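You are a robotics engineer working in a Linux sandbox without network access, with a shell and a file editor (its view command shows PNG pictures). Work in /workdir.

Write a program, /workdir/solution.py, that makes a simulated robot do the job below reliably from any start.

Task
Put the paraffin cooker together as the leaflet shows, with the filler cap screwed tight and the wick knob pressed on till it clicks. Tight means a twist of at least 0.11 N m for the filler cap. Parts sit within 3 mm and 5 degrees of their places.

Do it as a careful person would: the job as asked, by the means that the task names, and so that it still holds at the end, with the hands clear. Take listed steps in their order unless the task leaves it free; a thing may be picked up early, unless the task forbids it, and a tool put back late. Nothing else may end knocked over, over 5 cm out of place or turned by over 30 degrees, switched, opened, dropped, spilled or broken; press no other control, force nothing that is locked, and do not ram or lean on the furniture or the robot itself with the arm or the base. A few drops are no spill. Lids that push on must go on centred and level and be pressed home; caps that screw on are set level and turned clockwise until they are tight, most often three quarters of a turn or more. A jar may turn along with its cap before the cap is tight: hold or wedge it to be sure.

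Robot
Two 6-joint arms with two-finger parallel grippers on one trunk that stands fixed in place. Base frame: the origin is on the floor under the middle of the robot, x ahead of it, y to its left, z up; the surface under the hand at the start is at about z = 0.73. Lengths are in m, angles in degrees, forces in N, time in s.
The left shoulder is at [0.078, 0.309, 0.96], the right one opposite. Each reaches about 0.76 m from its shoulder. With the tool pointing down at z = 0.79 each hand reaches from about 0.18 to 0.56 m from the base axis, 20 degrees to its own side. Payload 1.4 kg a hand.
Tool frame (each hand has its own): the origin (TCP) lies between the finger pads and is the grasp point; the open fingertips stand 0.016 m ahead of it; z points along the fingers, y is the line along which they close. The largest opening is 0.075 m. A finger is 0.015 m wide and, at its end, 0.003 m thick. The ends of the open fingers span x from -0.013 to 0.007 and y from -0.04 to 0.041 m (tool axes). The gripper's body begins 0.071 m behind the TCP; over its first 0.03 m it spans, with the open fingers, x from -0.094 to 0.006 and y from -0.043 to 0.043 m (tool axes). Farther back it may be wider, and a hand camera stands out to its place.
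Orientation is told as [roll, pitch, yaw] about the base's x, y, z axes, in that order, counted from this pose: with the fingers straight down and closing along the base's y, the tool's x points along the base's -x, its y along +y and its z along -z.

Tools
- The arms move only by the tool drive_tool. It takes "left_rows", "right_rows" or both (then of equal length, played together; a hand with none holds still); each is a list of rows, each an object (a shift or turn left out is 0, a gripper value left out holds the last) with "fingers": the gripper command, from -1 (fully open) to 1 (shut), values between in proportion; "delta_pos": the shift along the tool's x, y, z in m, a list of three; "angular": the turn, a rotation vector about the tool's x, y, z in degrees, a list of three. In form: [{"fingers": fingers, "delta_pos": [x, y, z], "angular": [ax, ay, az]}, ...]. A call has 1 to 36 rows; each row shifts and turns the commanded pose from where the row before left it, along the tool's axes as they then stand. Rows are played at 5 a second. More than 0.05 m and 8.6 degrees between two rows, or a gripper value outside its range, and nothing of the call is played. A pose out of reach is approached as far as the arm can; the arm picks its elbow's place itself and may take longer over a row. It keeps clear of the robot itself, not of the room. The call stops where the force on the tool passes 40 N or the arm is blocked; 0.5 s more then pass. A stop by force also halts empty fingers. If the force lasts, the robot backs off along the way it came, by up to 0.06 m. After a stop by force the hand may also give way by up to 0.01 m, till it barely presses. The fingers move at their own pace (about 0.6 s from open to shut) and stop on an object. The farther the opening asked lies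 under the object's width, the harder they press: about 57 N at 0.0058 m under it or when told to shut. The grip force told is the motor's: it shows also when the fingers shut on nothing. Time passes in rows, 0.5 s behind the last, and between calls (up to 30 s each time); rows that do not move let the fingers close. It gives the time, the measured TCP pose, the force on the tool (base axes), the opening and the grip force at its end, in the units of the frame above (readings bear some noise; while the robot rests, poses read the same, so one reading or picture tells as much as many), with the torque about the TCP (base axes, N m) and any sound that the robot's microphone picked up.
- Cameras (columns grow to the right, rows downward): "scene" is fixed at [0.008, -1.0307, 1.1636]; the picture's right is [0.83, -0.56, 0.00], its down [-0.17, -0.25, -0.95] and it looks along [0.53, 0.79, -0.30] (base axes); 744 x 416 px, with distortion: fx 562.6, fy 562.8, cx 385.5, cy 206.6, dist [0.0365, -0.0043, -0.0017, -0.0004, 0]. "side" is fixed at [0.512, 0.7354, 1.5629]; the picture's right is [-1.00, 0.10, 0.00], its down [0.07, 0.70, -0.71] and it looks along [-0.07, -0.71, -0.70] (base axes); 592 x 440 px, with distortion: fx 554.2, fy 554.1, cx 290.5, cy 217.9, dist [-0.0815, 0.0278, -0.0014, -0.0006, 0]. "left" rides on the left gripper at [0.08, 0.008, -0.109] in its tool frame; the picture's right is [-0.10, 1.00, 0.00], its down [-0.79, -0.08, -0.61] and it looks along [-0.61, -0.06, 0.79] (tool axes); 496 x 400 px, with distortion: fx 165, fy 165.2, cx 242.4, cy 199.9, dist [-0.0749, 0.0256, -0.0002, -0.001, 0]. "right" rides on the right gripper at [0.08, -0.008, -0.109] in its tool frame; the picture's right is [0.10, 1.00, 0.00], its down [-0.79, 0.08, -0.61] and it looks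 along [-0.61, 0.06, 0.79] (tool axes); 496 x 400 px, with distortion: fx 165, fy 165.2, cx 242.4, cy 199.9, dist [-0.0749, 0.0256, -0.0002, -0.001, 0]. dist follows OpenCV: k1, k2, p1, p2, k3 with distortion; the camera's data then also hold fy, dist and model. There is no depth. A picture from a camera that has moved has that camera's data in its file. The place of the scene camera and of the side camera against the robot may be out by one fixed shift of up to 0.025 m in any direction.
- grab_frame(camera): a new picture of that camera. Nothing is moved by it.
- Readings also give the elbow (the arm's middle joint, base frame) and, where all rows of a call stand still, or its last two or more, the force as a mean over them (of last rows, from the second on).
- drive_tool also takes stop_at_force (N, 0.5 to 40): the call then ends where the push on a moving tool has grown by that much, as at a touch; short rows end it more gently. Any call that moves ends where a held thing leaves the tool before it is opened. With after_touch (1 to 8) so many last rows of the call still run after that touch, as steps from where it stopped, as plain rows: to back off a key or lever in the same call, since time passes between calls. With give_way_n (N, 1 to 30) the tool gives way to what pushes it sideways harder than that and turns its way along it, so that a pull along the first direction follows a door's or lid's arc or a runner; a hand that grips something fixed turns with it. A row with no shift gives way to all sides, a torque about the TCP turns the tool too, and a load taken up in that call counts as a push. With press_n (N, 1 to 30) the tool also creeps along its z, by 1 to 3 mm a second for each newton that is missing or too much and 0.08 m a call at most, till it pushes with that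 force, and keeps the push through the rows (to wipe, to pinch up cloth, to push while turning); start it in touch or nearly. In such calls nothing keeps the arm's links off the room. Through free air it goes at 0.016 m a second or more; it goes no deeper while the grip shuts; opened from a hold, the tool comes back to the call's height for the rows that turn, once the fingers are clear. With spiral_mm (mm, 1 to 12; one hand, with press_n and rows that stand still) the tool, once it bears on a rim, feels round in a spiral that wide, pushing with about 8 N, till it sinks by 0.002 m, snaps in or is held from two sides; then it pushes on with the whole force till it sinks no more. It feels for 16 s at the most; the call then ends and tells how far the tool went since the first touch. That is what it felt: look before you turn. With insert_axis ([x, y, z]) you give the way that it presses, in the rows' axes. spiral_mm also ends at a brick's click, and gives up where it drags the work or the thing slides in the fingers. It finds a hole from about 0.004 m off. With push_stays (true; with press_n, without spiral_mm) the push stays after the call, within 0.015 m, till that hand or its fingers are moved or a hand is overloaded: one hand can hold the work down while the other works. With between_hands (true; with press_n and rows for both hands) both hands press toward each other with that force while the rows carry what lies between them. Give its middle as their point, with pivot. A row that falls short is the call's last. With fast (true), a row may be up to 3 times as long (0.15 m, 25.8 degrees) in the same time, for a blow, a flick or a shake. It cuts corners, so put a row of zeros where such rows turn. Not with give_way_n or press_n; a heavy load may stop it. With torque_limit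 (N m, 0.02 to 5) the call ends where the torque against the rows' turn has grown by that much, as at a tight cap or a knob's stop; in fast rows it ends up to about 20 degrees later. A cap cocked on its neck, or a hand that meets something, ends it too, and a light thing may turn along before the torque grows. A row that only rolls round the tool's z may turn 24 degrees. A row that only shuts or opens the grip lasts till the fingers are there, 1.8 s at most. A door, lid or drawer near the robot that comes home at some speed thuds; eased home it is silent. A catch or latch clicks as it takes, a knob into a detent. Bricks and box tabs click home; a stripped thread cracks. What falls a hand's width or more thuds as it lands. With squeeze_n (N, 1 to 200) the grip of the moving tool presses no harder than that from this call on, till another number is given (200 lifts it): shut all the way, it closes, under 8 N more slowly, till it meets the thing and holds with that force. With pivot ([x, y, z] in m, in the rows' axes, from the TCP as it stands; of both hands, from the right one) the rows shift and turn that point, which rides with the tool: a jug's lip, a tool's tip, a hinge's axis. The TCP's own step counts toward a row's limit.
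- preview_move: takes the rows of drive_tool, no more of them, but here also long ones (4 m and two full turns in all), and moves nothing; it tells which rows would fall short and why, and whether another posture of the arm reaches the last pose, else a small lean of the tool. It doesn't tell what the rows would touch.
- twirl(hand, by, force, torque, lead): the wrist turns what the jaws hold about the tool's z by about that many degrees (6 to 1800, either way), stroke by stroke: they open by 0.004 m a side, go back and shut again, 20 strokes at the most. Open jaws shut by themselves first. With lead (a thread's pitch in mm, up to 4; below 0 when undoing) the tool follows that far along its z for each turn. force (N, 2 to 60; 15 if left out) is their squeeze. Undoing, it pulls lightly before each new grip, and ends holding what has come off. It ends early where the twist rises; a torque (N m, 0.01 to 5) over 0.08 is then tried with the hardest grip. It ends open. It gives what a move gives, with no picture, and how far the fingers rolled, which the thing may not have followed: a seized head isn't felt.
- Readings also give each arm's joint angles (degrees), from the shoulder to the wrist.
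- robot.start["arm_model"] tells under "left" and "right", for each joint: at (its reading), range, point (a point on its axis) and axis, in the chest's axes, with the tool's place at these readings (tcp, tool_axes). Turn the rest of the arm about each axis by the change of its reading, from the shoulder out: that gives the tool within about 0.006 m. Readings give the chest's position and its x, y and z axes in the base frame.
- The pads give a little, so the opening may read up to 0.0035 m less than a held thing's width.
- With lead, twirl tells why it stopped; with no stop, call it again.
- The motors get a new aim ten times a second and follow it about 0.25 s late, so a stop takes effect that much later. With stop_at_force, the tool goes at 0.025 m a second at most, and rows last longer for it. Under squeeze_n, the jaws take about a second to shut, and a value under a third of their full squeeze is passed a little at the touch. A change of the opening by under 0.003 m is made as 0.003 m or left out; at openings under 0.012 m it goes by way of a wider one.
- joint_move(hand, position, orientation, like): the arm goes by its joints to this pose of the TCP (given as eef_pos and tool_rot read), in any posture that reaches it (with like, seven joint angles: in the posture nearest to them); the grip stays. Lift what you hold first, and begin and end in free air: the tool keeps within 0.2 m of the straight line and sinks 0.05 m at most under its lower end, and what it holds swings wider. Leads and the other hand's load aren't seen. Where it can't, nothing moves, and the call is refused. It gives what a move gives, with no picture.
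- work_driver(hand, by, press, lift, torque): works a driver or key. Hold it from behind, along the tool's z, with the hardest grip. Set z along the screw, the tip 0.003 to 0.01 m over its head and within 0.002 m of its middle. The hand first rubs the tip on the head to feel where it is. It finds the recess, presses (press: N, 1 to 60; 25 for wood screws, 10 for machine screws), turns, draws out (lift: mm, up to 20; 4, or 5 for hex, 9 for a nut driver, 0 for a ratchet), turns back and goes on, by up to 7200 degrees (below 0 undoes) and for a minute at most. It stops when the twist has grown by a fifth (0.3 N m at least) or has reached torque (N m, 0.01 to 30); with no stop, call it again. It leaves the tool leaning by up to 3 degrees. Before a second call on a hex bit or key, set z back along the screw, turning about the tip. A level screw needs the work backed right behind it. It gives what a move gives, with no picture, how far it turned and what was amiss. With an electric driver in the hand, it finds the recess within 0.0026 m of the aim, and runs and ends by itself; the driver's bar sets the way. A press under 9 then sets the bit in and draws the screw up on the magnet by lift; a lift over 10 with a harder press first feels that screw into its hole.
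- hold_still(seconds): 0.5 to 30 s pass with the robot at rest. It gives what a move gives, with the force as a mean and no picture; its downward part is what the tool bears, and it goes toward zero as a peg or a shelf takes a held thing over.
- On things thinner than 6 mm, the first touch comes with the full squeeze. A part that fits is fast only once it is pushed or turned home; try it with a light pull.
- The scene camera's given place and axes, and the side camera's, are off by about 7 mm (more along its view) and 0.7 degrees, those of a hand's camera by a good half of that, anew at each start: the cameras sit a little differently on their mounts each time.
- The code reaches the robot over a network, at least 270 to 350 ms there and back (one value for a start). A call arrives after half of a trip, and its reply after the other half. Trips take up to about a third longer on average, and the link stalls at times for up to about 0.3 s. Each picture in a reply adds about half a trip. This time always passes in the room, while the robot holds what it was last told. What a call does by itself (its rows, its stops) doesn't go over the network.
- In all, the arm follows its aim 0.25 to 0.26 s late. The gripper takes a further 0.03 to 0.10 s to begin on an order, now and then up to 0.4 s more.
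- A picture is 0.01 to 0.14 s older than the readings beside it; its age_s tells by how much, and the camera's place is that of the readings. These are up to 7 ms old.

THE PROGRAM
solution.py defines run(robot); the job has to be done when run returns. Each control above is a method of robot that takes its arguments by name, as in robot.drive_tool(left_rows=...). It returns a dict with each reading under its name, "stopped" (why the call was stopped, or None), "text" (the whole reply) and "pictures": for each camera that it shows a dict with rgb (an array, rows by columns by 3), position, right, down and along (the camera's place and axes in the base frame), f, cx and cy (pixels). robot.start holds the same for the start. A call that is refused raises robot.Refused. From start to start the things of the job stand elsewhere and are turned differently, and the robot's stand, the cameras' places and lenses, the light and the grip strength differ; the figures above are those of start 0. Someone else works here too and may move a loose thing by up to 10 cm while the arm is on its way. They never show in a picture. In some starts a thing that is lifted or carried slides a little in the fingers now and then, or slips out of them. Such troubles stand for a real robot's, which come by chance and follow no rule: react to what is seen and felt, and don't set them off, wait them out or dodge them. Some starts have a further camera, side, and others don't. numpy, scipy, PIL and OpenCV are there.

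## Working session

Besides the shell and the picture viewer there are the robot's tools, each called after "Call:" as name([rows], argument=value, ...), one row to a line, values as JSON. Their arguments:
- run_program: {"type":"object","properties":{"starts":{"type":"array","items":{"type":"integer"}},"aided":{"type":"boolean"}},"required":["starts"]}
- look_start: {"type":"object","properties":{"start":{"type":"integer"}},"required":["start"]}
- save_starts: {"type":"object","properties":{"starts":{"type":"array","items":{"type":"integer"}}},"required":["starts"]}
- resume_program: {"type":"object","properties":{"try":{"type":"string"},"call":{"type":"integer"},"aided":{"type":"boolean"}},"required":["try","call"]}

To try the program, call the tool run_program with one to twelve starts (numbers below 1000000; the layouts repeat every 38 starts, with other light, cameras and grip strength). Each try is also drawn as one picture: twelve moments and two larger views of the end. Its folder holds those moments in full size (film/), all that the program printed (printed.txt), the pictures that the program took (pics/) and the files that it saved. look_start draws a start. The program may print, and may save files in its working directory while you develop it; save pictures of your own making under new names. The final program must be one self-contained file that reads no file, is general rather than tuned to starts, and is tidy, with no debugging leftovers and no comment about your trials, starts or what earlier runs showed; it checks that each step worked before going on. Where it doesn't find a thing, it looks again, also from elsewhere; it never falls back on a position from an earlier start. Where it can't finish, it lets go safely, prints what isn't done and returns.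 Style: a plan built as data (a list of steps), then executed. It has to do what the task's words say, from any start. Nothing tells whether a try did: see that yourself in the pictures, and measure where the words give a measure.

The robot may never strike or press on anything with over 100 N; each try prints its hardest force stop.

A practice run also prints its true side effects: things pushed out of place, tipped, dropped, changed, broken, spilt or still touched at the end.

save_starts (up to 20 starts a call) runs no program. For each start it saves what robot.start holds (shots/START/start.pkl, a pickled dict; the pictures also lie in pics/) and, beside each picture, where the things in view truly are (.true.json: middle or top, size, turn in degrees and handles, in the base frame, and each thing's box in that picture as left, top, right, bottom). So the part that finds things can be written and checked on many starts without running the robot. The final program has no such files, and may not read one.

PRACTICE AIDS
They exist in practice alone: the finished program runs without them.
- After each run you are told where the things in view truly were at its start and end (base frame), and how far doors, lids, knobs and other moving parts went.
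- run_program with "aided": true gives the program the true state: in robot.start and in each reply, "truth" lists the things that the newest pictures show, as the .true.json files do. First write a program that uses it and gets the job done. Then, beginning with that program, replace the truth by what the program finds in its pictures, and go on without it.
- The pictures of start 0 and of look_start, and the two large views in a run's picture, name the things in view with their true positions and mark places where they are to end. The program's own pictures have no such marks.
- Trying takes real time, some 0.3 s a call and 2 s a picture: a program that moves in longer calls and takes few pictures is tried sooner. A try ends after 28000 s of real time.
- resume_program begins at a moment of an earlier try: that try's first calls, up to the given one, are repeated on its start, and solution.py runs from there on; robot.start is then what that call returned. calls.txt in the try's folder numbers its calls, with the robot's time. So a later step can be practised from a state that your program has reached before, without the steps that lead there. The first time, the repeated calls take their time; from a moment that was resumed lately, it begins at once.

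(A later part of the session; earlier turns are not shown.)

```bash
cd /workdir/src; cat motion.py find.py
```

```text
# --------------------------------------------------------------------------- moving

class Trouble(Exception):
    """A step did not go as it should."""


class NoWay(Trouble):
    """A hand cannot get to a place, and has not moved."""


class Room:
    """What is in a hand's way: shapes with their frames, and balls that fill the other arm."""

    def __init__(self, placed, other=None):
        back = np.array([inverse(T) for T, kind in placed for _ in kind.bulk])
        bulk = np.concatenate([kind.bulk for _, kind in placed])
        self.turn, self.shift = back[:, :3, :3], (back[:, :3, 3] - bulk[:, :3])[..., None]
        self.half, self.ring = bulk[:, 3:6, None], bulk[:, 6:]
        self.other = other

    def clearance(self, balls, table=True):
        P = self.turn @ balls[:, :3].T + self.shift
        P[:, 0] = np.where(self.ring >= 0, np.hypot(P[:, 0], P[:, 1]) - self.ring, P[:, 0])
        d = np.abs(P) - self.half
        gaps = np.sqrt((np.maximum(d, 0) ** 2).sum(1)) + np.minimum(d.max(1), 0)
        gaps = gaps.min(0)
        if table:
            gaps = np.minimum(gaps, balls[:, 2] - TABLE + 0.006 * (balls[:, 3] < 0.005))
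        if self.other is not None:
            gaps = np.minimum(gaps, (cdist(balls[:, :3], self.other[:, :3]) - self.other[:, 3]).min(1) - 0.03)
        return (gaps - balls[:, 3]).min()


OWN_STAND = Room([(frame(TABLE * UP), ROBOT_STAND)])


def between(A, B, t):
    return frame(A[:3, 3] + t * (B[:3, 3] - A[:3, 3]), A[:3, :3] @ rot_of(t * vector_of(A[:3, :3].T @ B[:3, :3])))


def span(A, B):
    """The shift and the turn from one frame to another."""
    step = twist(inverse(A) @ B)
    return np.linalg.norm(step[:3]), np.linalg.norm(step[3:])


def rising(T, by):
    return T, shifted(T, by * UP)


def eased(count):
    t = np.arange(1, count + 1) / count
    return t * t * (3 - 2 * t)


class Hand(Arm):
    """An arm that can be moved. `command` is the pose that its motors are believed to aim at."""

    def __init__(self, robot, name):
        super().__init__(name)
        self.robot, self.heard = robot, ''
        self.held = self.way = None
        self.note(robot.start)
        self.command, self.trust = self.reading, 1
        self.first_shot = Shot(self, robot.start['pictures'][name])

    def note(self, reply):
        roll, pitch, yaw = np.array(reply[self.name + '_tool_rot']) * DEG
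        self.reading = frame(reply[self.name + '_eef_pos'], rot_z(yaw) @ rot_y(pitch) @ rot_x(roll) @ DOWN)
        self.opening = reply[self.name + '_opening']
        self.force = np.array(reply.get(self.name + '_mean force', reply[self.name + '_ft_force']))
        self.moment = np.array(reply[self.name + '_moment'])

    def shoot(self):
        return Shot(self, self.robot.grab_frame(camera=self.name)['pictures'][self.name])

    @property
    def lag(self):
        """How far the tool is held back from its command; about 2 N push it back by 1 mm."""
        return self.reading[:3, 3] - self.command[:3, 3]

    def bare(self, opening):
        return hand_balls(opening, self.side)

    def laden(self, opening, kind, pose):
        return np.r_[self.bare(opening), np.c_[apply(pose, kind.balls[:, :3]), kind.balls[:, 3]]]

    @property
    def load(self):
        """Balls that fill the hand and what it holds, in the tool frame."""
        return self.bare(self.opening) if self.held is None else self.laden(self.opening, self.held.kind, self.held.pose)

    @property
    def foot(self):
        """The frame under the held part that is to go onto a seat."""
        return self.held.world @ inverse(self.way.landing)

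    def sees(self, T, point):
        """Whether a point is in the picture with the tool at T."""
        X, picture = apply(inverse(T @ self.eye), point), self.first_shot.picture
        return X[2] > 0 and picture.inside(picture.project(X), 12)

    @property
    def joints(self):
        return self.solve(self.command)[0]

    @property
    def rest_joints(self):
        """A posture out of the other arm's way."""
        return self.solve(frame(self.base + (0.2, 0.17 * self.side, 0.04), attitude(0.5 * self.side, 20 * DEG)))[0]

    def play(self, poses, opening=None, **options):
        """Commands the poses one by one; tells whether it got through them all."""
        for first in range(0, len(poses), 36):
            chain = [self.command, *poses[first:first + 36]]
            steps = [twist(inverse(a) @ b) for a, b in zip(chain, chain[1:])]
            rows = [{'delta_pos': s[:3].tolist(), 'angular': (s[3:] / DEG).tolist()} for s in steps]
            if opening is not None:
                rows[0]['fingers'] = float(np.clip(1 - 2 * opening / WIDEST, -1, 1))
            reply = self.robot.drive_tool(**{self.name + '_rows': rows}, **options)
            self.note(reply)
            self.heard += reply['text']
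            self.command = chain[-1]
            cut_short = bool(reply['stopped']) or 'out of reach' in reply['text']
            if cut_short:
                self.command, self.trust = self.reading, 0
            if self.held is not None and opening is None and not self.way.grip.holds(self.opening):
                part, self.held = self.held, None
                part.lose(fell=True)
                raise Trouble(f'the {part.name} slipped out of the fingers')
            if cut_short:
                return False
        return True

    def rest(self):
        """In free air the tool stands at its command, so the belief about that is corrected."""
        if np.linalg.norm(self.lag) > 0.003:
            self.trust = 0
        self.command = between(self.command, self.reading, 1 / (self.trust + 1))
        self.trust = min(self.trust + 1, 5)

    def jaws(self, opening, **options):
        self.play([self.command] * 4, opening, **options)

    def slide(self, goal, step=0.012, **options):
        """Takes the command along a straight line."""
        shift, turn = span(self.command, goal)
        count = int(1.5 * max(shift / step, turn / (5 * DEG))) + 1
        return self.play([between(self.command, goal, t) for t in eased(count)], **options)

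    def glide(self, T, step=0.012, **options):
        """Takes the tool along a straight line through free air, till it is truly at T."""
        goal = self.reading_for(T)
        done = self.slide(goal, step, **options)
        if done:
            self.rest()
            if span(self.reading, goal)[0] > 0.0025:
                done = self.slide(goal, step, **options)
        return done

    def lower(self, T):
        """Glides down to T with care; a stop that only the joints' friction caused is gone past."""
        for _ in range(3):
            before = self.reading[2, 3]
            if self.glide(T, stop_at_force=12):
                return self.lag[2] < 0.0025
            if self.reading[2, 3] > before - 0.001:
                break
        return False

    def touch_down(self, T, give=0.0035):
        """Goes toward T in short steps till something holds the tool back by `give`; tells whether it got there.

        The wrist is too soft for a stop by force, which would bend it far aside.
        """
        start, goal = self.command, self.reading_for(T)
        count = int(span(start, goal)[0] / 0.004) + 1
        return all(self.slide(between(start, goal, t), 0.003) and self.lag[2] < give
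                   for t in np.arange(1, count + 1) / count)

    def press(self, forces, done):
        """Bears straight down on what the shut fingers touch, with one force after the other till `done()`.

        The wrist is far softer than the arm, so each joint is aimed off by just what that force bends it.
        """
        start, q = self.reading, self.solve(self.reading)[0]
        tips = np.array([apply(self.chain(q + self.errors[:6] + step)[0], (0, 0, 0.016))
                         for step in np.r_[np.zeros((1, 6)), 1e-5 * np.eye(6)]])
        bend = -(tips[1:, 2] - tips[0, 2]) / 1e-5 / STIFFNESS
        for force in forces:
            went = self.slide(shifted(self.chain(q + force * bend)[0], -force / 7000 * UP), 0.004)
            if done() or not went or np.linalg.norm((self.reading - start)[:2, 3]) > 0.007:
                break
        self.slide(start, 0.008)

    def sweep(self, postures):
        """Goes through these joint readings, halting at each."""
        poses, q = [], self.joints
        for goal in postures:
            count = 2
            while True:
                leg = [self.chain(q + t * (goal - q))[0] for t in np.r_[0, eased(count)]]
                worst = max(max(shift / 0.04, turn / (8 * DEG)) for shift, turn in map(span, leg, leg[1:]))
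                if worst < 1:
                    break
                count = int(count * worst) + 1
            poses, q = poses + leg[1:] + leg[-1:], goal
        done = self.play(poses[:-1])
        if done:
            self.rest()
        return done

    def raised(self, T, height):
        """A posture with the tool lifted to this height; it leans or draws back if it has to."""
        p, R = T[:3, 3], T[:3, :3]
        outward = unit((p - self.base) * [1, 1, 0])
        for back, lean in ((0, 0), (0, 10), (0.03, 0), (0.03, 10), (0.03, 20), (0.07, 20), (0.12, 30)):
            q, room = self.posture(frame(np.r_[p[:2], max(height, p[2])] - back * outward,
                                         rot_of(np.cross(outward, UP) * lean * DEG) @ R))
            if room > 1 * DEG:
                return q
        return None

    def gap(self, room, q, load):
        """The clearance in a posture. The robot also keeps off its stand by where it reads itself to be."""
        gap, read = room.clearance(self.balls(q, load)), self.chain(q)[0]
        if read[0, 3] < 0.35:
            gap = min(gap, OWN_STAND.clearance(np.c_[apply(read, load[:, :3]), load[:, 3]], table=False) - 0.003)
        return gap

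    def leeway(self, room, route, load):
        """By how much a route keeps clearer of the room than it has to."""
        ends = [self.balls(q, load) for q in (route[0], route[-1])]
        allowed = [min(self.gap(room, q, load) - 0.003, 0.02) for q in (route[0], route[-1])]
        least = np.inf
        for a, b in zip(route, route[1:]):
            count = int(np.abs(self.balls(a, load) - self.balls(b, load)).max() / 0.012) + 2
            for t in np.arange(1, count + 1) / count:
                q = a + t * (b - a)
                balls = self.balls(q, load)
                need = min(0.025, *(gap + 0.2 * np.abs(balls - end).max() for gap, end in zip(allowed, ends)))
                least = min(least, self.gap(room, q, load) - need)
                if least < -0.012:
                    return least
        return least

    def route(self, room, start, goal, load):
        """The postures of a low way between two postures that keeps clear of the room."""
        A, B = (self.footing(self.errors) @ self.chain(q + self.errors[:6])[0] for q in (start, goal))
        home = self.posture(frame(self.base + (0.3, 0, 0.09), attitude(0, 40 * DEG)))[0]
        routes = [[]]
        for height in np.arange(min(A[2, 3], B[2, 3]) + 0.03, 1.13, 0.03):
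            up, down = self.raised(A, height), self.raised(B, height)
            if up is not None and down is not None:
                routes.append([up] * bool(height > A[2, 3]) + [down] * bool(height > B[2, 3]))
        routes += [[*way[:1], home, *way[-1:]] for way in routes[::-2]]
        best, most = None, -0.012
        for way in routes:
            leeway = self.leeway(room, [start, *way, goal], load)
            if leeway > most:
                best, most = [*way, goal], leeway
            if leeway >= 0:
                break
        if best is None:
            raise NoWay(f'the {self.name} hand finds no clear way')
        return best

    def travel(self, room, goal):
        """Goes round what is in the room to these joint readings."""
        if not self.sweep(self.route(room, self.joints, goal, self.load)):
            if span(self.reading, self.chain(goal)[0])[0] > 0.008:
                raise Trouble(f'the {self.name} hand was stopped on its way')

    def joints_for(self, T):
        q, reach = self.solve(self.reading_for(T))
        if reach < -2 * DEG:
            raise NoWay(f'the {self.name} hand does not reach that far')
        return q

    def strain(self, room, poses, load, margin=2.0):
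        """How awkward these poses are; infinite if they lack `margin` in degrees to a limit or mm to the room."""
        postures = []
        for T in poses:
            postures.append(self.posture(T))
            if postures[-1][1] < margin * DEG:
                return np.inf
        reach = min(r for _, r in postures) / DEG
        gap = min(self.gap(room, q, load) for q, _ in postures) / MM
        if gap < margin:
            return np.inf
        q = postures[0][0]
        return 8 / max(reach, 0.5) + 10 / np.clip(gap, 0.5, 25) + 0.3 * q[4] ** 2 + 0.15 * q[5] ** 2


# --------------------------------------------------------------------------- finding

def ramp(value, low, high):
    return np.clip((value - low) / (high - low), 0, 1)


class Clues:
    """What a picture tells a search: the direction of its edges, its colours and what is in the way."""

    def __init__(self, shot, things):
        self.shot, self.camera = shot, shot.camera
        image = shot.picture.smooth
        du, dv = (cv2.Sobel(image, -1, *order, scale=1 / 8) for order in ((1, 0), (0, 1)))
        power = (du * du + dv * dv).sum(-1) + 60
        doubled = np.dstack([(du * du - dv * dv).sum(-1) / power, 2 * (du * dv).sum(-1) / power])
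        self.edges = np.dstack([cv2.GaussianBlur(doubled, (0, 0), 0.6), self.depth(things)])
        r, g, b = np.moveaxis(image + 10, -1, 0)
        total = r + g + b
        red, yellow, bright = (r - g) / total, (r + g - 2 * b) / 2 / total, total / 3
        grey = ramp(yellow, 0.085, 0.04) * ramp(np.abs(red), 0.1, 0.05)
        self.colours = {GREEN: ramp((g - np.maximum(r, b)) / total, 0.02, 0.08), RED: ramp(red, 0.15, 0.27),
                        DARK: np.maximum(ramp(bright, 100, 55), grey * ramp(bright, 170, 120)) * ramp(red, -0.15, -0.05),
                        LIGHT: grey * ramp(bright, 80, 140), BRASS: ramp(yellow, 0.11, 0.22) * ramp(red, 0.3, 0.2)}

    def depth(self, things):
        """For each pixel, how far away the gripper or a known thing blocks the view."""
        picture = self.shot.picture
        depth = np.full(picture.rgb.shape[:2], 9, np.float32)
        back = inverse(self.camera)
        covers = [(apply(inverse(self.shot.arm.eye), block.corners), 0) for block in self.shot.blocks]
        covers += [(apply(back @ thing.world, thing.kind.balls[:, :3]), np.linalg.norm(apply(back, thing.place)))
                   for thing in things if thing.kind.solid]
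        for X, far in sorted(covers, key=lambda cover: -cover[1]):
            X = X[X[:, 2] > 0.25 * np.linalg.norm(X, axis=1)]
            if len(X) > 2:
                hull = cv2.convexHull(picture.project(X).astype(np.int32))
                cv2.fillConvexPoly(depth, hull, far)
                cv2.polylines(depth, [hull], True, far, 3 if far else 7)
        depth[:2] = depth[-2:] = depth[:, :2] = depth[:, -2:] = 0
        return depth

    def evidence(self, kind, poses):
        """Sums over the edges and over the spots of a shape at places near each other.

        The rows are: agreement of the edges, their share in view, and the same for the spots.
        """
        picture, sums = self.shot.picture, np.zeros((4, len(poses)), np.float32)
        back = inverse(self.camera)
        mean = frame(poses[:, :3, 3].mean(0), poses[0, :3, :3])
        T = back @ mean
        centre = apply(T, kind.middle)
        far = np.linalg.norm(centre)
        if far > 0.62 + kind.radius or centre[2] < 0.4 * far or not picture.inside(picture.project(centre), -40):
            return sums
        moves = ((poses[:, :3, 3] - mean[:3, 3]) @ back[:3, :3].T).astype(np.float32)[:, None]

        def seen(points):
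            X = apply(T, points).astype(np.float32) + moves
            uv = picture.project(X)
            values = sample(self.edges, uv)
            return uv, values, (values[..., 2] ** 2 > (X * X).sum(-1)) & (X[..., 2] > 0.05)

        E = edge_points(kind.solids, inverse(T)[:3, 3], kind.size / 8)
        E = E[np.linspace(0, len(E) - 1, min(len(E), 48)).astype(int)]
        if len(E):
            n = picture.across(apply(T, E[:, :3]), E[:, 3:6] @ T[:3, :3].T, E[:, 6:9] @ T[:3, :3].T)[1]
            _, values, visible = seen(E[:, :3])
            agreement = values[..., 0] * (n[:, 0] ** 2 - n[:, 1] ** 2) + values[..., 1] * 2 * n[:, 0] * n[:, 1]
            sums[:2] = (agreement * visible).mean(1), visible.mean(1)
        spots = kind.spots if mean[2, 2] > 0.99 or not len(kind.falls.marks) else self.marks(kind, mean)
        if len(spots):
            uv, _, visible = seen(spots[:, :3])
            sums[2:] = (self.colour(uv, spots) * visible).mean(1), visible.mean(1)
        return sums * min(1, (0.3 / far) ** 2)

    def colour(self, uv, spots):
        """How well the picture has the colours of these spots at their places."""
        return sum(sample(self.colours[tint][..., None], uv)[..., 0] * (spots[:, 3] == tint) for tint in set(spots[:, 3]))

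    def marks(self, kind, T):
        """The marks of a shape that face the camera."""
        marks = kind.falls.marks
        return marks[~hidden(kind.solids, marks[:, :3], apply(inverse(T), self.camera[:3, 3]))]

    def marks_seen(self, kind, T):
        """How well each mark in view has its colour."""
        marks = self.marks(kind, T)
        X = apply(inverse(self.camera) @ T, marks[:, :3])
        uv = self.shot.picture.project(X)
        return (self.colour(uv, marks) + np.zeros(len(X)))[sample(self.edges, uv)[:, 2] > np.linalg.norm(X, axis=1)]

    def rim_seen(self, kind, T):
        """The contrast across the rim on a shape's underside, and how squarely that faces the camera."""
        pose, picture = inverse(self.camera) @ T, self.shot.picture
        X = apply(pose, [np.array(ring(kind.falls.rim + off, 0, 0, 16))[:, :3] for off in (-0.0025, 0.0025)])
        uv = picture.project(X)
        if not kind.falls.rim or (sample(self.edges, uv)[..., 2] < np.linalg.norm(X, axis=-1)).any():
            return 0, 0
        inside, outside = np.log(picture.sample(uv).max(-1) + 15)
        return np.abs(inside - outside).mean(), max(unit(pose[:3, 3]) @ pose[:3, 2] - 0.3, 0)


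def scores(clues, kind, poses):
    """How well the pictures speak for a shape at each of these places."""
    edge, edge_share, colour, colour_share = sum(c.evidence(kind, poses) for c in clues)
    if not kind.solids:
        return colour / (colour_share + 0.3)
    return edge / (edge_share + 0.3) * (0.25 + 0.75 * colour / (colour_share + 0.05) if len(kind.spots) else 1)


def likely_places(clues, kind, area, step, attitudes=(on_table(0, 0),)):
    """The best place in each tile of the table within (x0, x1, y0, y1), with its score, the best first."""
    side = step * int(np.ceil(0.08 / step))
    offsets = np.stack(np.meshgrid(*[np.arange(0, side - 1e-6, step)] * 2), -1).reshape(-1, 2)
    found = []
    for x in np.arange(area[0], area[1], side):
        for y in np.arange(area[2], area[3], side):
            for T in attitudes:
                poses = np.tile(T, (len(offsets), 1, 1))
                poses[:, :2, 3] += offsets + (x, y)
                values = scores(clues, kind, poses)
                found.append((values.max(), poses[values.argmax()]))
    found.sort(key=lambda entry: -entry[0])
    places = [apply(T, kind.middle) for _, T in found]
    return [entry for i, entry in enumerate(found[:40])
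            if all(np.linalg.norm(places[i] - other) > 0.02 for other in places[:i])]
```

```bash
cd /workdir/src; cat scene.py
```

```text
# --------------------------------------------------------------------------- the scene

# Places of the tool from which the table is seen: x, y, heading and lean (degrees).
VIEWS = {'left': [(0.27, 0.40, 15, 12), (0.42, 0.32, 40, 22), (0.35, 0.30, -55, 30), (0.50, 0.20, -30, 28),
                  (0.28, 0.18, -5, 28), (0.36, 0.05, -55, 20), (0.33, 0.00, 25, 18)],
         'right': [(0.25, -0.50, 0, 20), (0.36, -0.48, 30, 33), (0.45, -0.35, -15, 30), (0.33, -0.30, -10, 10),
                   (0.42, -0.28, 45, 15), (0.45, -0.02, 25, 25), (0.30, -0.08, -15, 18)]}
VIEW_HEIGHTS = (0.96, 1.0)
OTHER_VIEWS = [(0.06, 0.05, -20), (-0.03, -0.06, 20)]
WORKTOP = (0.13, 0.85, -0.72, 0.56)
FOUND, FAINT, SHOWN = 0.27, 0.17, 0.38
ON_TABLE, NUDGED, SLID = spread_of(4, 0.1, 0.05, 2), spread_of(4, 0.1, 0.1, 3), spread_of(3, 4, 4, 2)
FALLEN = spread_of(3, 0.5, 1, 6)


class Moved(Trouble):
    """A thing has to be looked for."""


def around(place, reach):
    return place[0] - reach, place[0] + reach, place[1] - reach, place[1] + reach


class Scene:
    """What is known about the things on the table, and how more is found out."""

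    def __init__(self, robot, parts):
        self.hands = [Hand(robot, 'left'), Hand(robot, 'right')]
        self.parts = parts
        self.legs = [part for part in parts if part.kind is LEG]
        self.top = next(part for part in parts if part.kind is TOP)
        self.tank, self.rack = Thing('tank', TANK), Thing('leg rack', RACK)
        self.others = [Thing('candle pack', PACK), Thing('leaflet', LEAFLET), Thing('second leaflet', LEAFLET)]
        self.tracker = Tracker(self.hands, [self.tank, self.rack, *parts, *self.others])
        self.trusted, self.table = set(), None
        for hand in self.hands:
            self.tracker.seat_camera(hand.first_shot)

    def other(self, hand):
        return self.hands[hand is self.hands[0]]

    def placed(self, *but):
        return [(t.world, t.kind) for t in self.tracker.known() if t not in but and not isinstance(t.parent, Hand)]

    def room(self, hand, *but, parked=False, extra=()):
        """What is in this hand's way, with the other hand where it is or else parked."""
        other = self.other(hand)
        stand = hand.footing(hand.errors) @ frame(TABLE * UP)
        return Room([*self.placed(*but), *extra, (stand, ROBOT_STAND)],
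                    other.balls(other.rest_joints if parked else other.joints, other.load))

    def go(self, hand, T):
        hand.travel(self.room(hand), hand.joints_for(T))

    def park(self, hand):
        if span(hand.command, hand.chain(hand.rest_joints)[0])[0] > 0.02:
            hand.travel(self.room(hand), hand.rest_joints)

    # ----- following known things

    def shoot(self, hand):
        shot = hand.shoot()
        self.tracker.arrive(hand, shot.reading)
        return shot

    def follow(self, shot, thing, least=0.35, slack=None):
        """Takes in where a picture shows a thing, which may have shifted by about `slack`."""
        fit = self.tracker.measure(shot, thing)
        if slack is not None:
            loose = self.tracker.measure(shot, thing, slack)
            if loose.count >= 15 and loose.quality > max(fit.quality + (0.08 if fit.surprise < 5 else -0.05), 0.45):
                moved = self.rack if thing.parent is self.rack else thing
                self.tracker.loosen(moved, slack, moved.kind.middle)
                fit = loose
        fit.good = fit.count >= 15 and fit.quality > least and fit.surprise < 5
        if fit.good:
            self.tracker.accept(fit)
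        return fit

    def look(self, hand, *wanted):
        """Takes a picture; the wanted things have to be about where they are thought to be."""
        shot, gone = self.shoot(hand), []
        for thing in wanted:
            held = isinstance(thing.parent, Hand)
            fit = self.follow(shot, thing, 0.25 if thing.fell or thing in self.trusted else 0.35, SLID if held else NUDGED)
            if not fit.good and fit.count >= 15 and not held:
                gone.append(thing)
        for thing in (self.tank, *self.parts):
            if thing not in wanted and not thing.lost and thing.parent is None:
                if np.linalg.norm(thing.place - shot.camera[:3, 3]) < 0.36:
                    fit = self.follow(shot, thing, 0.45)
                    if fit.count >= 25 and fit.quality < 0.2 and thing not in self.trusted:
                        gone.append(thing)
        for thing in gone:
            (self.rack if thing.parent is self.rack else thing).lose()
        if gone:
            raise Moved(f'the {gone[0].name} is not where it was')
        return shot

    def settle(self, shots, *things):
        """Fits things to many pictures, the clearest fits first; gives how many were good."""
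        left = [(shot, thing) for shot in shots for thing in things]
        left = [(s, t) for s, t in left if np.linalg.norm(t.place - s.camera[:3, 3]) < 0.42 + 1.5 * t.kind.radius]
        left.sort(key=lambda pair: np.linalg.norm(pair[1].place - pair[0].camera[:3, 3]))
        count = len(left)
        for least in (0.62, 0.55, 0.48, 0.4):
            for shot, thing in list(left):
                self.tracker.arrive(shot.arm, shot.reading)
                if self.follow(shot, thing, least).good:
                    left.remove((shot, thing))
        return count - len(left)

    # ----- finding things

    def views(self, offset=(0, 0, 0)):
        """The views that a free hand can take, shifted by x, y and a turn in degrees."""
        found = []
        for hand in self.hands:
            room = self.room(hand, parked=True)
            for x, y, yaw, lean in VIEWS[hand.name] if hand.held is None else ():
                for z in VIEW_HEIGHTS:
                    T = frame((x + offset[0], y + offset[1], z), attitude((yaw + offset[2]) * DEG, lean * DEG))
                    q, reach = hand.posture(T)
                    if reach > 0 and hand.gap(room, q, hand.load) > 0.012:
                        found.append((hand, T))
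                        break
        return found

    def survey(self, views):
        shots = []
        for hand, T in views:
            self.park(self.other(hand))
            if hand.opening < WIDEST - 0.005:
                hand.jaws(WIDEST)
            with contextlib.suppress(NoWay):
                self.go(hand, T)
                shots.append(self.shoot(hand))
        return shots

    def find_tank(self, shots):
        """Finds the two big green things, and from them how the arms and their cameras are off."""
        places = [T for _, T in likely_places([Clues(shot, []) for shot in shots], GREEN_RING, WORKTOP, 0.01)]
        first = places[0]
        second = next((T for T in places if span(first, T)[0] > 0.17), None)
        if second is None:
            return False
        self.tank.kind, before = BARE_TANK, self.tracker.state()

        def agreement(pair):
            qualities = []
            for thing, T in zip((self.tank, self.top), pair):
                self.tracker.put(thing, None, T, spread_of(12, 0.1, 0.05, 0.1))
            for thing in (self.tank, self.top):
                fits = [self.tracker.measure(shot, thing) for shot in shots]
                qualities += sorted([fit.quality for fit in fits if fit.count > 60] + [0] * 4)[-4:]
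            return np.mean(qualities)

        agreement(max([(first, second), (second, first)], key=agreement))
        good = self.settle(shots, self.tank, self.top)
        self.tank.kind = TANK
        self.find_heading(self.tank, TANK, shots, 360)
        if good > 8 and self.settle(shots, self.tank) > 3:
            return True
        self.tracker.restore(before)
        return False

    def find_heading(self, thing, kind, shots, period):
        """Turns a thing about its axis to where the pictures show its details and the parts on it."""
        clues, turns = [Clues(shot, []) for shot in shots], np.arange(-period / 2, period / 2, 2) * DEG
        shapes = [(kind, np.eye(4)), *((part.kind, part.pose) for part in self.parts
                                       if part.parent is thing and part.kind in (KNOB, CAP))]
        values = [sum(scores(clues, shape, (turned(thing.world, turn) @ pose)[None])[0] for shape, pose in shapes)
                  for turn in turns]
        self.tracker.turn(thing, turns[np.argmax(values)])
        self.tracker.loosen(thing, spread_of(0, 0, 0, 2))
        return max(values)

    def clues(self, thing, shots):
        known = [t for t in self.tracker.known() if thing not in (t, t.parent) and not isinstance(t.parent, Hand)]
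        return [Clues(shot, known) for shot in shots], Room([(t.world, t.kind) for t in known])

    def places_for(self, thing, shots, area, attitudes, least=FOUND):
        """Where the pictures seem to show a thing on the table, clear of the known things; the likeliest first."""
        kind = {RACK: FULL_RACK, TANK: TANK_BODY}.get(thing.kind, thing.kind)
        clues, room = self.clues(thing, shots)
        return [T for value, T in likely_places(clues, kind, area, np.clip(kind.radius / 8, 0.003, 0.005), attitudes)
                if value > least and room.clearance(np.c_[apply(T, kind.core), np.zeros(len(kind.core))]) > 0]

    def find(self, thing, shots, area=WORKTOP, turns=(0,)):
        """Searches pictures for a thing that stands on the table."""
        least = FAINT if thing is self.tank else FOUND
        places = self.places_for(thing, shots, area, [on_table(0, 0, turn * DEG) for turn in turns], least)
        if not places:
            return False
        self.tracker.put(thing, None, places[0], ON_TABLE)
        if thing.kind in (TANK, POT_STAND):
            self.find_heading(thing, thing.kind, shots, 360 if thing is self.tank else 90)
        if thing is self.rack and self.legs[0].pose is None:
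            thing.kind = FULL_RACK
            self.settle(shots, thing)
            thing.kind = RACK
            for leg, at in zip(self.legs, RACK_HOLES):
                self.tracker.put(leg, thing, frame(np.r_[at, IN_RACK[2]] * MM), spread_of(0.4, 0.2, 0.5, 0.1))
        elif thing not in self.others and not self.settle(shots, thing) and thing is self.tank:
            thing.lose()
        return not thing.lost

    def find_loose(self, part, shots, area):
        """Searches pictures for a part that may have fallen over, and checks the likeliest places from near by."""
        attitudes = [T for tilt in part.tilts for T in part.kind.attitudes(tilt)]
        for T in self.places_for(part, shots, area, attitudes, FAINT)[:3]:
            self.tracker.put(part, None, T, ON_TABLE)
            if self.inspect(part, shots):
                return True
        return False

    def close_views(self, part):
        """Up to three views of a part from near by and from different sides."""
        kind, options, views = part.kind, [], []
        middle, axis = apply(part.world, kind.middle), part.world[:3, 2]
        for hand in (hand for hand in self.hands if hand.held is None):
            room, load = self.room(hand, parked=True), hand.bare(WIDEST)
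            for yaw, lean in itertools.product(np.arange(-120, 121, 30) * DEG, np.array([0, 20, 40, 60]) * DEG):
                for far in kind.size + np.array([0.05, 0.09, 0.14]):
                    T = frame(middle, attitude(yaw, lean)) @ frame(-far * UP)
                    strain = hand.strain(room, [T], load, 6)
                    if np.isfinite(strain):
                        camera = T @ hand.eye
                        side = unit(camera[:3, 3] - middle)
                        covered = self.tracker.covered(camera, apply(inverse(camera) @ part.world, kind.balls[:, :3]), part)
                        cost = 0.3 * strain + 15 * far + 4 * covered.mean() - 2 * abs(side @ axis) * bool(kind.falls.rim)
                        options.append((cost, side, hand, T))
                        break
        while options and len(views) < 3:
            _, side, hand, T = min(options, key=lambda option: option[0])
            views.append((hand, T))
            options = [(cost + 3 * max(side @ other - 0.5, 0) + (by is not hand), other, by, T)
                       for cost, other, by, T in options if side @ other < 0.97]
        return sorted(views, key=lambda view: view[0].side)

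    def inspect(self, part, shots=()):
        """Tells from near by how a part stands or lies, about where it is thought to be; or else it is lost."""
        kind, expected = part.kind, part.world
        shots = self.survey(self.close_views(part)) or shots
        part.lose()
        clues, before, guesses = self.clues(part, shots)[0], self.tracker.state(), []
        for tilt in part.tilts:
            for _, T in likely_places(clues, kind, around(apply(expected, kind.middle), 0.039), 0.002, kind.attitudes(tilt))[:1]:
                guesses.append(T)
                if np.sin(tilt) > 0.9 and not kind.falls.reversible:
                    guesses.append(on_table(*apply(T, kind.middle)[:2], heading(T) + np.pi) @ kind.resting(tilt))
        verdicts = [(*self.weigh(part, T, clues, before), T[:3, 2] @ expected[:3, 2]) for T in guesses]
        value, state, _ = max(verdicts, key=lambda verdict: verdict[0] + 0.01 * verdict[2])
        self.tracker.restore(state if value > SHOWN else before)
        return value > SHOWN

    def weigh(self, part, T, clues, before):
        """How well pictures show a part near the frame T, and the tracker's state with it there."""
        kind, shots = part.kind, [c.shot for c in clues]
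        self.tracker.restore(before)
        self.tracker.put(part, None, T, np.zeros(6))
        self.tracker.loosen(part, FALLEN, kind.middle)
        self.settle(shots, part)
        fits = [self.tracker.measure(shot, part) for shot in shots]
        edges = sum(fit.quality * fit.count for fit in fits) / (sum(fit.count for fit in fits) + 25)
        marks = np.concatenate([c.marks_seen(kind, part.world) for c in clues])
        contrast, facing = np.transpose([c.rim_seen(kind, part.world) for c in clues])
        rim = np.clip(facing @ (contrast - 0.2) / (facing.sum() + 0.2), -0.1, 0.15)
        return edges + 0.4 * (marks - 0.5).sum() / (len(marks) + 5) + rim - 0.04 * (T[2, 2] < -0.9), self.tracker.state()

    def look_for(self, thing):
        """Looks for a thing near where it was last, then all over the table from other places."""
        def search(views, area):
            if thing.kind.falls.grips:
                return self.find_loose(thing, self.survey(views), area)
            return self.find(thing, self.survey(views), area, range(-80, 91, 10) if thing is self.rack else (0,))

        if thing.pose is not None:
            last = np.r_[thing.place[:2], TABLE]

            def clearness(view):
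                X = apply(inverse(view[1] @ view[0].eye), last + np.array(ring(0.08, 0, 0, 8))[:, :3])
                return (~view[0].first_shot.blocked(X) / (X * X).sum(1)).sum()

            views = sorted(self.views(), key=clearness)[-3:]
            if search(sorted(views, key=lambda view: view[0].side), around(last, 0.16)):
                if np.linalg.norm((thing.place - last)[:2]) < 0.005:
                    self.trusted.add(thing)
                return
        if not any(search(self.views(offset), WORKTOP) for offset in OTHER_VIEWS):
            raise Trouble(f'the {thing.name} is not to be found')

    def take_stock(self):
        """Finds everything on the table."""
        shots = []
        for offset in [(0, 0, 0), *OTHER_VIEWS]:
            shots += self.survey(self.views(offset))
            if self.find_tank(shots):
                break
        else:
            raise Trouble('the tank is not to be found')
        pack, *leaflets = self.others
        for leaflet in leaflets:
            self.find(leaflet, shots, (0.5, 1.0, -0.4, 1.0))
        loose = [part for part in self.parts if part.kind not in (TOP, LEG)]
        for thing in [self.rack, pack, *sorted(loose, key=lambda part: -part.kind.radius)]:
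            self.find(thing, shots)
        self.find_lost()
        self.table = ConvexHull([thing.place[:2] for thing in (self.tank, *self.parts)]).equations

    def find_lost(self):
        for thing in (self.tank, self.rack, *self.parts):
            if thing.lost:
                self.look_for(thing)
```

```bash
cd /workdir/src; sed -n 1,260p work.py
```

```text
# --------------------------------------------------------------------------- handling parts

LEANS = np.array([0, 10, 20, 28, 35, 42, 48, 54, 62, 70]) * DEG
BACK_LEANS = np.array([-10, -20, -28]) * DEG
TIPPING_LEANS = np.arange(-84, 87, 5) * DEG
ROLLS = np.outer([15, 30, 60, 90], [-1, 1]).ravel() * DEG
YAWS = np.arange(24) * 15 * DEG
HOVER, SHORT_OF = 0.012, 0.006
NEAR_EDGE = 0.28
# Where a part is tried round its seat: mm along and across the camera's line of sight.
PROBES = [(0, 0), (0, 0), (-1, 0), (1, 0), (0, -1), (0, 1), (0, 0), (-2, 0), (2, 0), (-1, -1.5), (1, 1.5)]


class Seat:
    """A place for a part on the thing `base`, or on the table; in mm.

    The part's foot clears everything at `over`, meets the seat's rim at `mouth` and ends at `floor`.
    It may have any of the headings `turns`.
    """

    def __init__(self, base, at, over=0, mouth=0, floor=0, turns=YAWS):
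        self.base, self.at, self.turns = base, np.array([*at, 0]) * MM, turns
        self.over, self.mouth, self.floor = over * MM, mouth * MM, floor * MM
        self.rise = self.over + HOVER - self.floor

    def frame(self, height):
        return (on_table(0, 0) if self.base is None else self.base.world) @ frame(self.at + height * UP)

    def height(self, hand):
        """How high the foot of the part in a hand is."""
        return apply(inverse(self.frame(0)), hand.foot[:3, 3])[2]


class Way:
    """Which hand takes an upright part, and how. It is let go in the frame `landing` and stays in `rest`."""

    landing = rest = np.eye(4)

    def __init__(self, hand, grip, lean, yaw, cost=0.0):
        self.hand, self.grip, self.lean, self.yaw, self.cost = hand, grip, lean, yaw, cost

    def tool(self, part):
        return self.grip.tool(part.place, self.yaw + (heading(part.world) if part.kind.keyed else 0), self.lean)

    def clearing(self, kind, T):
        """The shift that takes the open fingers off a part that has the frame T."""
        return (kind.height - self.grip.tip + HOVER) * UP


class Tipping(Way):
    """How a hand takes a fallen part that has the frame T, to set it down with the frame `landing`.

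    `taking` is the tool's frame for that; the hold is made shallower where the fingertips would meet the table.
    """

    def __init__(self, hand, grip, lean, T, taking, landing, rest):
        super().__init__(hand, grip, lean, 0)
        self.landing, self.rest, self.held = landing, rest, inverse(taking) @ T
        for part in (T, on_table(0, 0) @ landing):
            tool = part @ inverse(self.held)
            low = apply(tool, FINGERTIP)[:, 2].min() - abs(tool[2, 1]) * (grip.opening / 2 + 0.003)
            self.held = inverse(shifted(tool, max(TABLE + 0.0025 - low, 0) * UP)) @ part

    def tool(self, part):
        return part.world @ inverse(self.held)

    def clearing(self, kind, T):
        if self.grip.offset.any():
            return T[:3, 2] * np.sign(self.grip.tip - kind.middle[2]) * 0.035
        return (apply(T, kind.balls[:, :3])[:, 2].max() - apply(T @ inverse(self.held), FINGERTIP)[:, 2].min() + HOVER) * UP


def fingertips_on(point, yaw, lean):
    """The tool's frame that sets the shut fingers' lowest edge on a point."""
    R = attitude(yaw, lean)
    corners = FINGERTIP @ R.T
    over = corners[:, 2] - corners[:, 2].min()
    lowest = np.average(corners - over[:, None] * UP, 0, np.exp(-over / 0.003))
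    return frame(point - lowest, R)


def raking(kind, foot, toward, R, held):
    """The tool's frame, with axes R, that puts the end of a held leg against the back of a part."""
    axis, rim = R @ held[:3, 2], 2 * kind.bulk[0, 5]
    touch = foot - (kind.radius + LEG.radius) * toward + rim * UP
    return frame(touch - axis * (rim - 0.006) / axis[2] - R @ held[:3, 3], R)


class Handling(Scene):
    """Taking parts and setting them down."""

    def __init__(self, robot, parts):
        super().__init__(robot, parts)
        self.setbacks = collections.Counter()

    # ----- choosing

    def ways(self, part, seat, start=None):
        """The ways of taking a part, from `start` if that is given, to a seat; the easiest first."""
        kind, found = part.kind, []
        for hand in self.hands:
            room = self.room(hand, part, parked=True)
            for grip in kind.grips:
                yaws, load = YAWS[::6] if grip.square else YAWS, hand.bare(grip.opening)
                for lean in LEANS if seat.base else (*BACK_LEANS, *LEANS):
                    def strains(T, rise):
                        turn = heading(T) if kind.keyed else 0
                        return np.array([hand.strain(room, rising(grip.tool(T[:3, 3], turn + yaw, lean), rise), load)
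                                         for yaw in yaws])

                    total = strains(part.world if start is None else start, kind.height - grip.tip + HOVER)
                    if np.isfinite(total).any():
                        setting = strains(seat.frame(seat.floor), seat.rise)
                        total += np.resize(setting.reshape(-1, len(yaws) // 4 if kind.keyed else 1).min(0), len(yaws))
                        cost = total.min() + 1.5 * (lean - 0.15) ** 2 + (0, 1.5, np.inf)[self.setbacks[part, hand, lean]]
                        found.append(Way(hand, grip, lean, yaws[total.argmin()], cost))
        return sorted((way for way in found if np.isfinite(way.cost)), key=lambda way: way.cost)

    def free_seats(self, part, near, lying=False):
        """Where a part can stand for a while; open places near a point come first."""
        if part.kind is LEG and not lying:
            seats = [Seat(self.rack, at, *IN_RACK) for at in RACK_HOLES]
            seats += [Seat(self.tank, at, *IN_SOCKET) for at in SOCKETS]
            return sorted((seat for seat in seats if not self.is_taken(seat, part)),
                          key=lambda seat: (seat.base is self.tank, np.linalg.norm(seat.frame(0)[:3, 3] - near)))
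        room, places = Room(self.placed(part)), []
        for x, y in np.mgrid[WORKTOP[0]:WORKTOP[1]:0.03, WORKTOP[2]:WORKTOP[3]:0.03].reshape(2, -1).T:
            gap = self.room_round(room, part, (x, y, TABLE)) if (self.table @ (x, y, 1)).max() < 0 else 0
            if gap > 0.025:
                places.append((np.hypot(x - near[0], y - near[1]) - 1.5 * min(gap, 0.08), x, y))
        return [Seat(None, (x / MM, y / MM)) for _, x, y in sorted(places)]

    def is_taken(self, seat, but=None):
        return any(leg is not but and leg.parent is seat.base and np.linalg.norm((leg.pose[:3, 3] - seat.at)[:2]) < 0.01
                   for leg in self.legs)

    @staticmethod
    def room_round(room, part, foot):
        """How far a part standing here keeps from everything else."""
        outline = np.array(ring(part.kind.radius, 0.012, 0, 16) + ring(0.6 * part.kind.radius, 0.012, 0))
        return room.clearance(outline + np.r_[foot, 0], table=False)

    # ----- taking

    def take(self, part, way):
        hand, grip = way.hand, way.grip
        self.setbacks[part, hand, way.lean] += 1
        self.park(self.other(hand))
        hand.jaws(grip.opening)
        self.go(hand, shifted(way.tool(part), way.clearing(part.kind, part.world)))
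        self.look(hand, part)
        hand.glide(shifted(way.tool(part), way.clearing(part.kind, part.world)))
        if not hand.lower(way.tool(part)):
            raise Trouble(f'the fingers met something on the way down to the {part.name}')
        self.look(hand, part)
        hand.glide(way.tool(part))
        hand.jaws(0.0)
        if not grip.holds(hand.opening):
            hand.jaws(grip.opening)
            self.tracker.loosen(part, NUDGED)
            raise Trouble(f'the fingers missed the {part.name}')
        lift = HOVER + (0 if part.parent is None else 0.025)
        self.tracker.reparent(part, hand)
        hand.held, hand.way, part.fell = part, way, part.lies
        self.setbacks.clear()
        self.centre_in_hand(hand, spread_of(0.4, 0.3, 0.7, 0.7))
        hand.glide(shifted(hand.tool, lift * UP), step=0.005)

    def centre_in_hand(self, hand, spread):
        """The held part may have shifted, but the fingers keep it in their middle."""
        part = hand.held
        back = inverse(part.pose)
        pinch, across = apply(back, PINCH), back[:3, 1]
        self.tracker.loosen(part, spread, pinch)
        self.tracker.loosen_along(part, across * 0.002)
        axis = pinch[2] * UP
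        row = np.zeros(len(self.tracker.cov))
        row[part.slots] = np.r_[across, np.cross(axis, across)]
        self.tracker.constrain(row, -apply(part.pose, axis)[1] - hand.way.grip.offset[1], 0.0005)

    # ----- setting down

    def aim_at(self, hand, seat):
        """A function that gives the tool's frame for each height of the held part over a seat."""
        def aim(turn):
            return lambda height: turned(seat.frame(height), turn) @ hand.way.landing @ inverse(hand.held.pose)

        room, load = self.room(hand, parked=True), hand.bare(hand.way.grip.release)
        aims = [aim(turn) for turn in seat.turns[::6 if hand.held.kind.keyed and seat.base else 1]]
        strains = [hand.strain(room, rising(aim(seat.floor), seat.rise), load, 0) for aim in aims]
        if not np.isfinite(min(strains)):
            raise NoWay(f'the {hand.name} hand cannot bring the {hand.held.name} there')
        return aims[np.argmin(strains)]

    def set_down(self, hand, seat):
        part, base, aim = hand.held, [seat.base] if seat.base else [], self.aim_at(hand, seat)
        self.park(self.other(hand))
        self.go(hand, aim(seat.over + HOVER))
        self.tracker.loosen(part, spread_of(0.3, 0.3, 0.4, 0.2))
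        self.look(hand, *base, part)
        if part.kind is TOP and base:
            self.hover(hand, seat)
            self.find_sockets(hand)
        aim = self.hover(hand, seat)
        hand.heard = ''
        for off in PROBES if base else PROBES[:2]:
            hand.lower(aim(seat.mouth + 0.005))
            self.look(hand, *base)
            self.feed(hand, seat, aim, rot_z(heading(hand.tool)) @ np.r_[off, 0] * MM)
            if seat.height(hand) < max(seat.floor + 0.0035, seat.mouth - 0.01):
                return self.let_go(hand, seat)
            if base:
                self.caught_on_rim(hand, seat)
            hand.glide(shifted(hand.tool, max(seat.mouth + 0.016 - seat.height(hand), 0.004) * UP), step=0.005)
            self.look(hand, *base, part)
        hand.glide(aim(seat.over + HOVER), step=0.005)
        raise Trouble(f'the {part.name} does not go into its place')

    def hover(self, hand, seat):
        """Holds the part level over its seat; gives the aim for it."""
        aim = self.aim_at(hand, seat)
        if span(hand.tool, aim(seat.over + HOVER))[1] > 10 * DEG:
            self.go(hand, aim(seat.over + HOVER))
        hand.glide(aim(seat.over + HOVER))
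        return aim

    @staticmethod
    def feed(hand, seat, aim, off):
        """Lowers the part into its seat, taking out on the way what the joints' friction adds sideways."""
        trim = off
        for height in seat.mouth + np.array([4, 3, 2, 1]) * MM if seat.base else ():
            hand.slide(hand.reading_for(shifted(aim(height), trim)), 0.002)
            miss = (seat.frame(0)[:3, 3] + off - hand.held.place) * [1, 1, 0]
            trim = trim + np.clip(0.7 * miss, -0.0008, 0.0008)
        bottom = seat.floor - 0.005
        if hand.touch_down(shifted(aim(max(seat.mouth - 0.007, bottom)), trim)):
            hand.touch_down(shifted(aim(bottom), trim), 0.006)

    def caught_on_rim(self, hand, seat):
        """A part that bears on its seat's rim tells its height, which the camera cannot tell from its distance."""
        part, gap = hand.held, seat.mouth - seat.height(hand)
        self.centre_in_hand(hand, spread_of(0.5, 0.5, 1, 0.5))
        self.tracker.loosen_along(part, unit(apply(inverse(part.pose), hand.eye[:3, 3])) * 0.003)
        if abs(gap) < 0.005:
            self.tracker.constrain((self.tracker.sensitivity(part) - self.tracker.sensitivity(seat.base))[2], gap, 0.0005)
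        self.tracker.loosen(seat.base, spread_of(0.5, 0, 0, 0.3))

    def let_go(self, hand, seat):
        part, way, foot = hand.held, hand.way, hand.foot
        clearing = way.clearing(part.kind, part.world) + 0.003 * UP
        if seat.base is not None:
            self.tracker.loosen(seat.base, spread_of(0.7, 0, 0, 0.5))
        hand.slide(hand.reading)
        hand.jaws(way.grip.release)
        hand.held = None
        if seat.base is None:
            self.tracker.put(part, None, on_table(*foot[:2, 3], heading(foot)) @ way.rest, ON_TABLE)
        else:
            turn = heading(inverse(seat.base.world) @ foot)
            self.tracker.put(part, seat.base, frame(seat.at + seat.floor * UP, rot_z(turn)), spread_of(0.5, 0.7, 0.5, 1))
```

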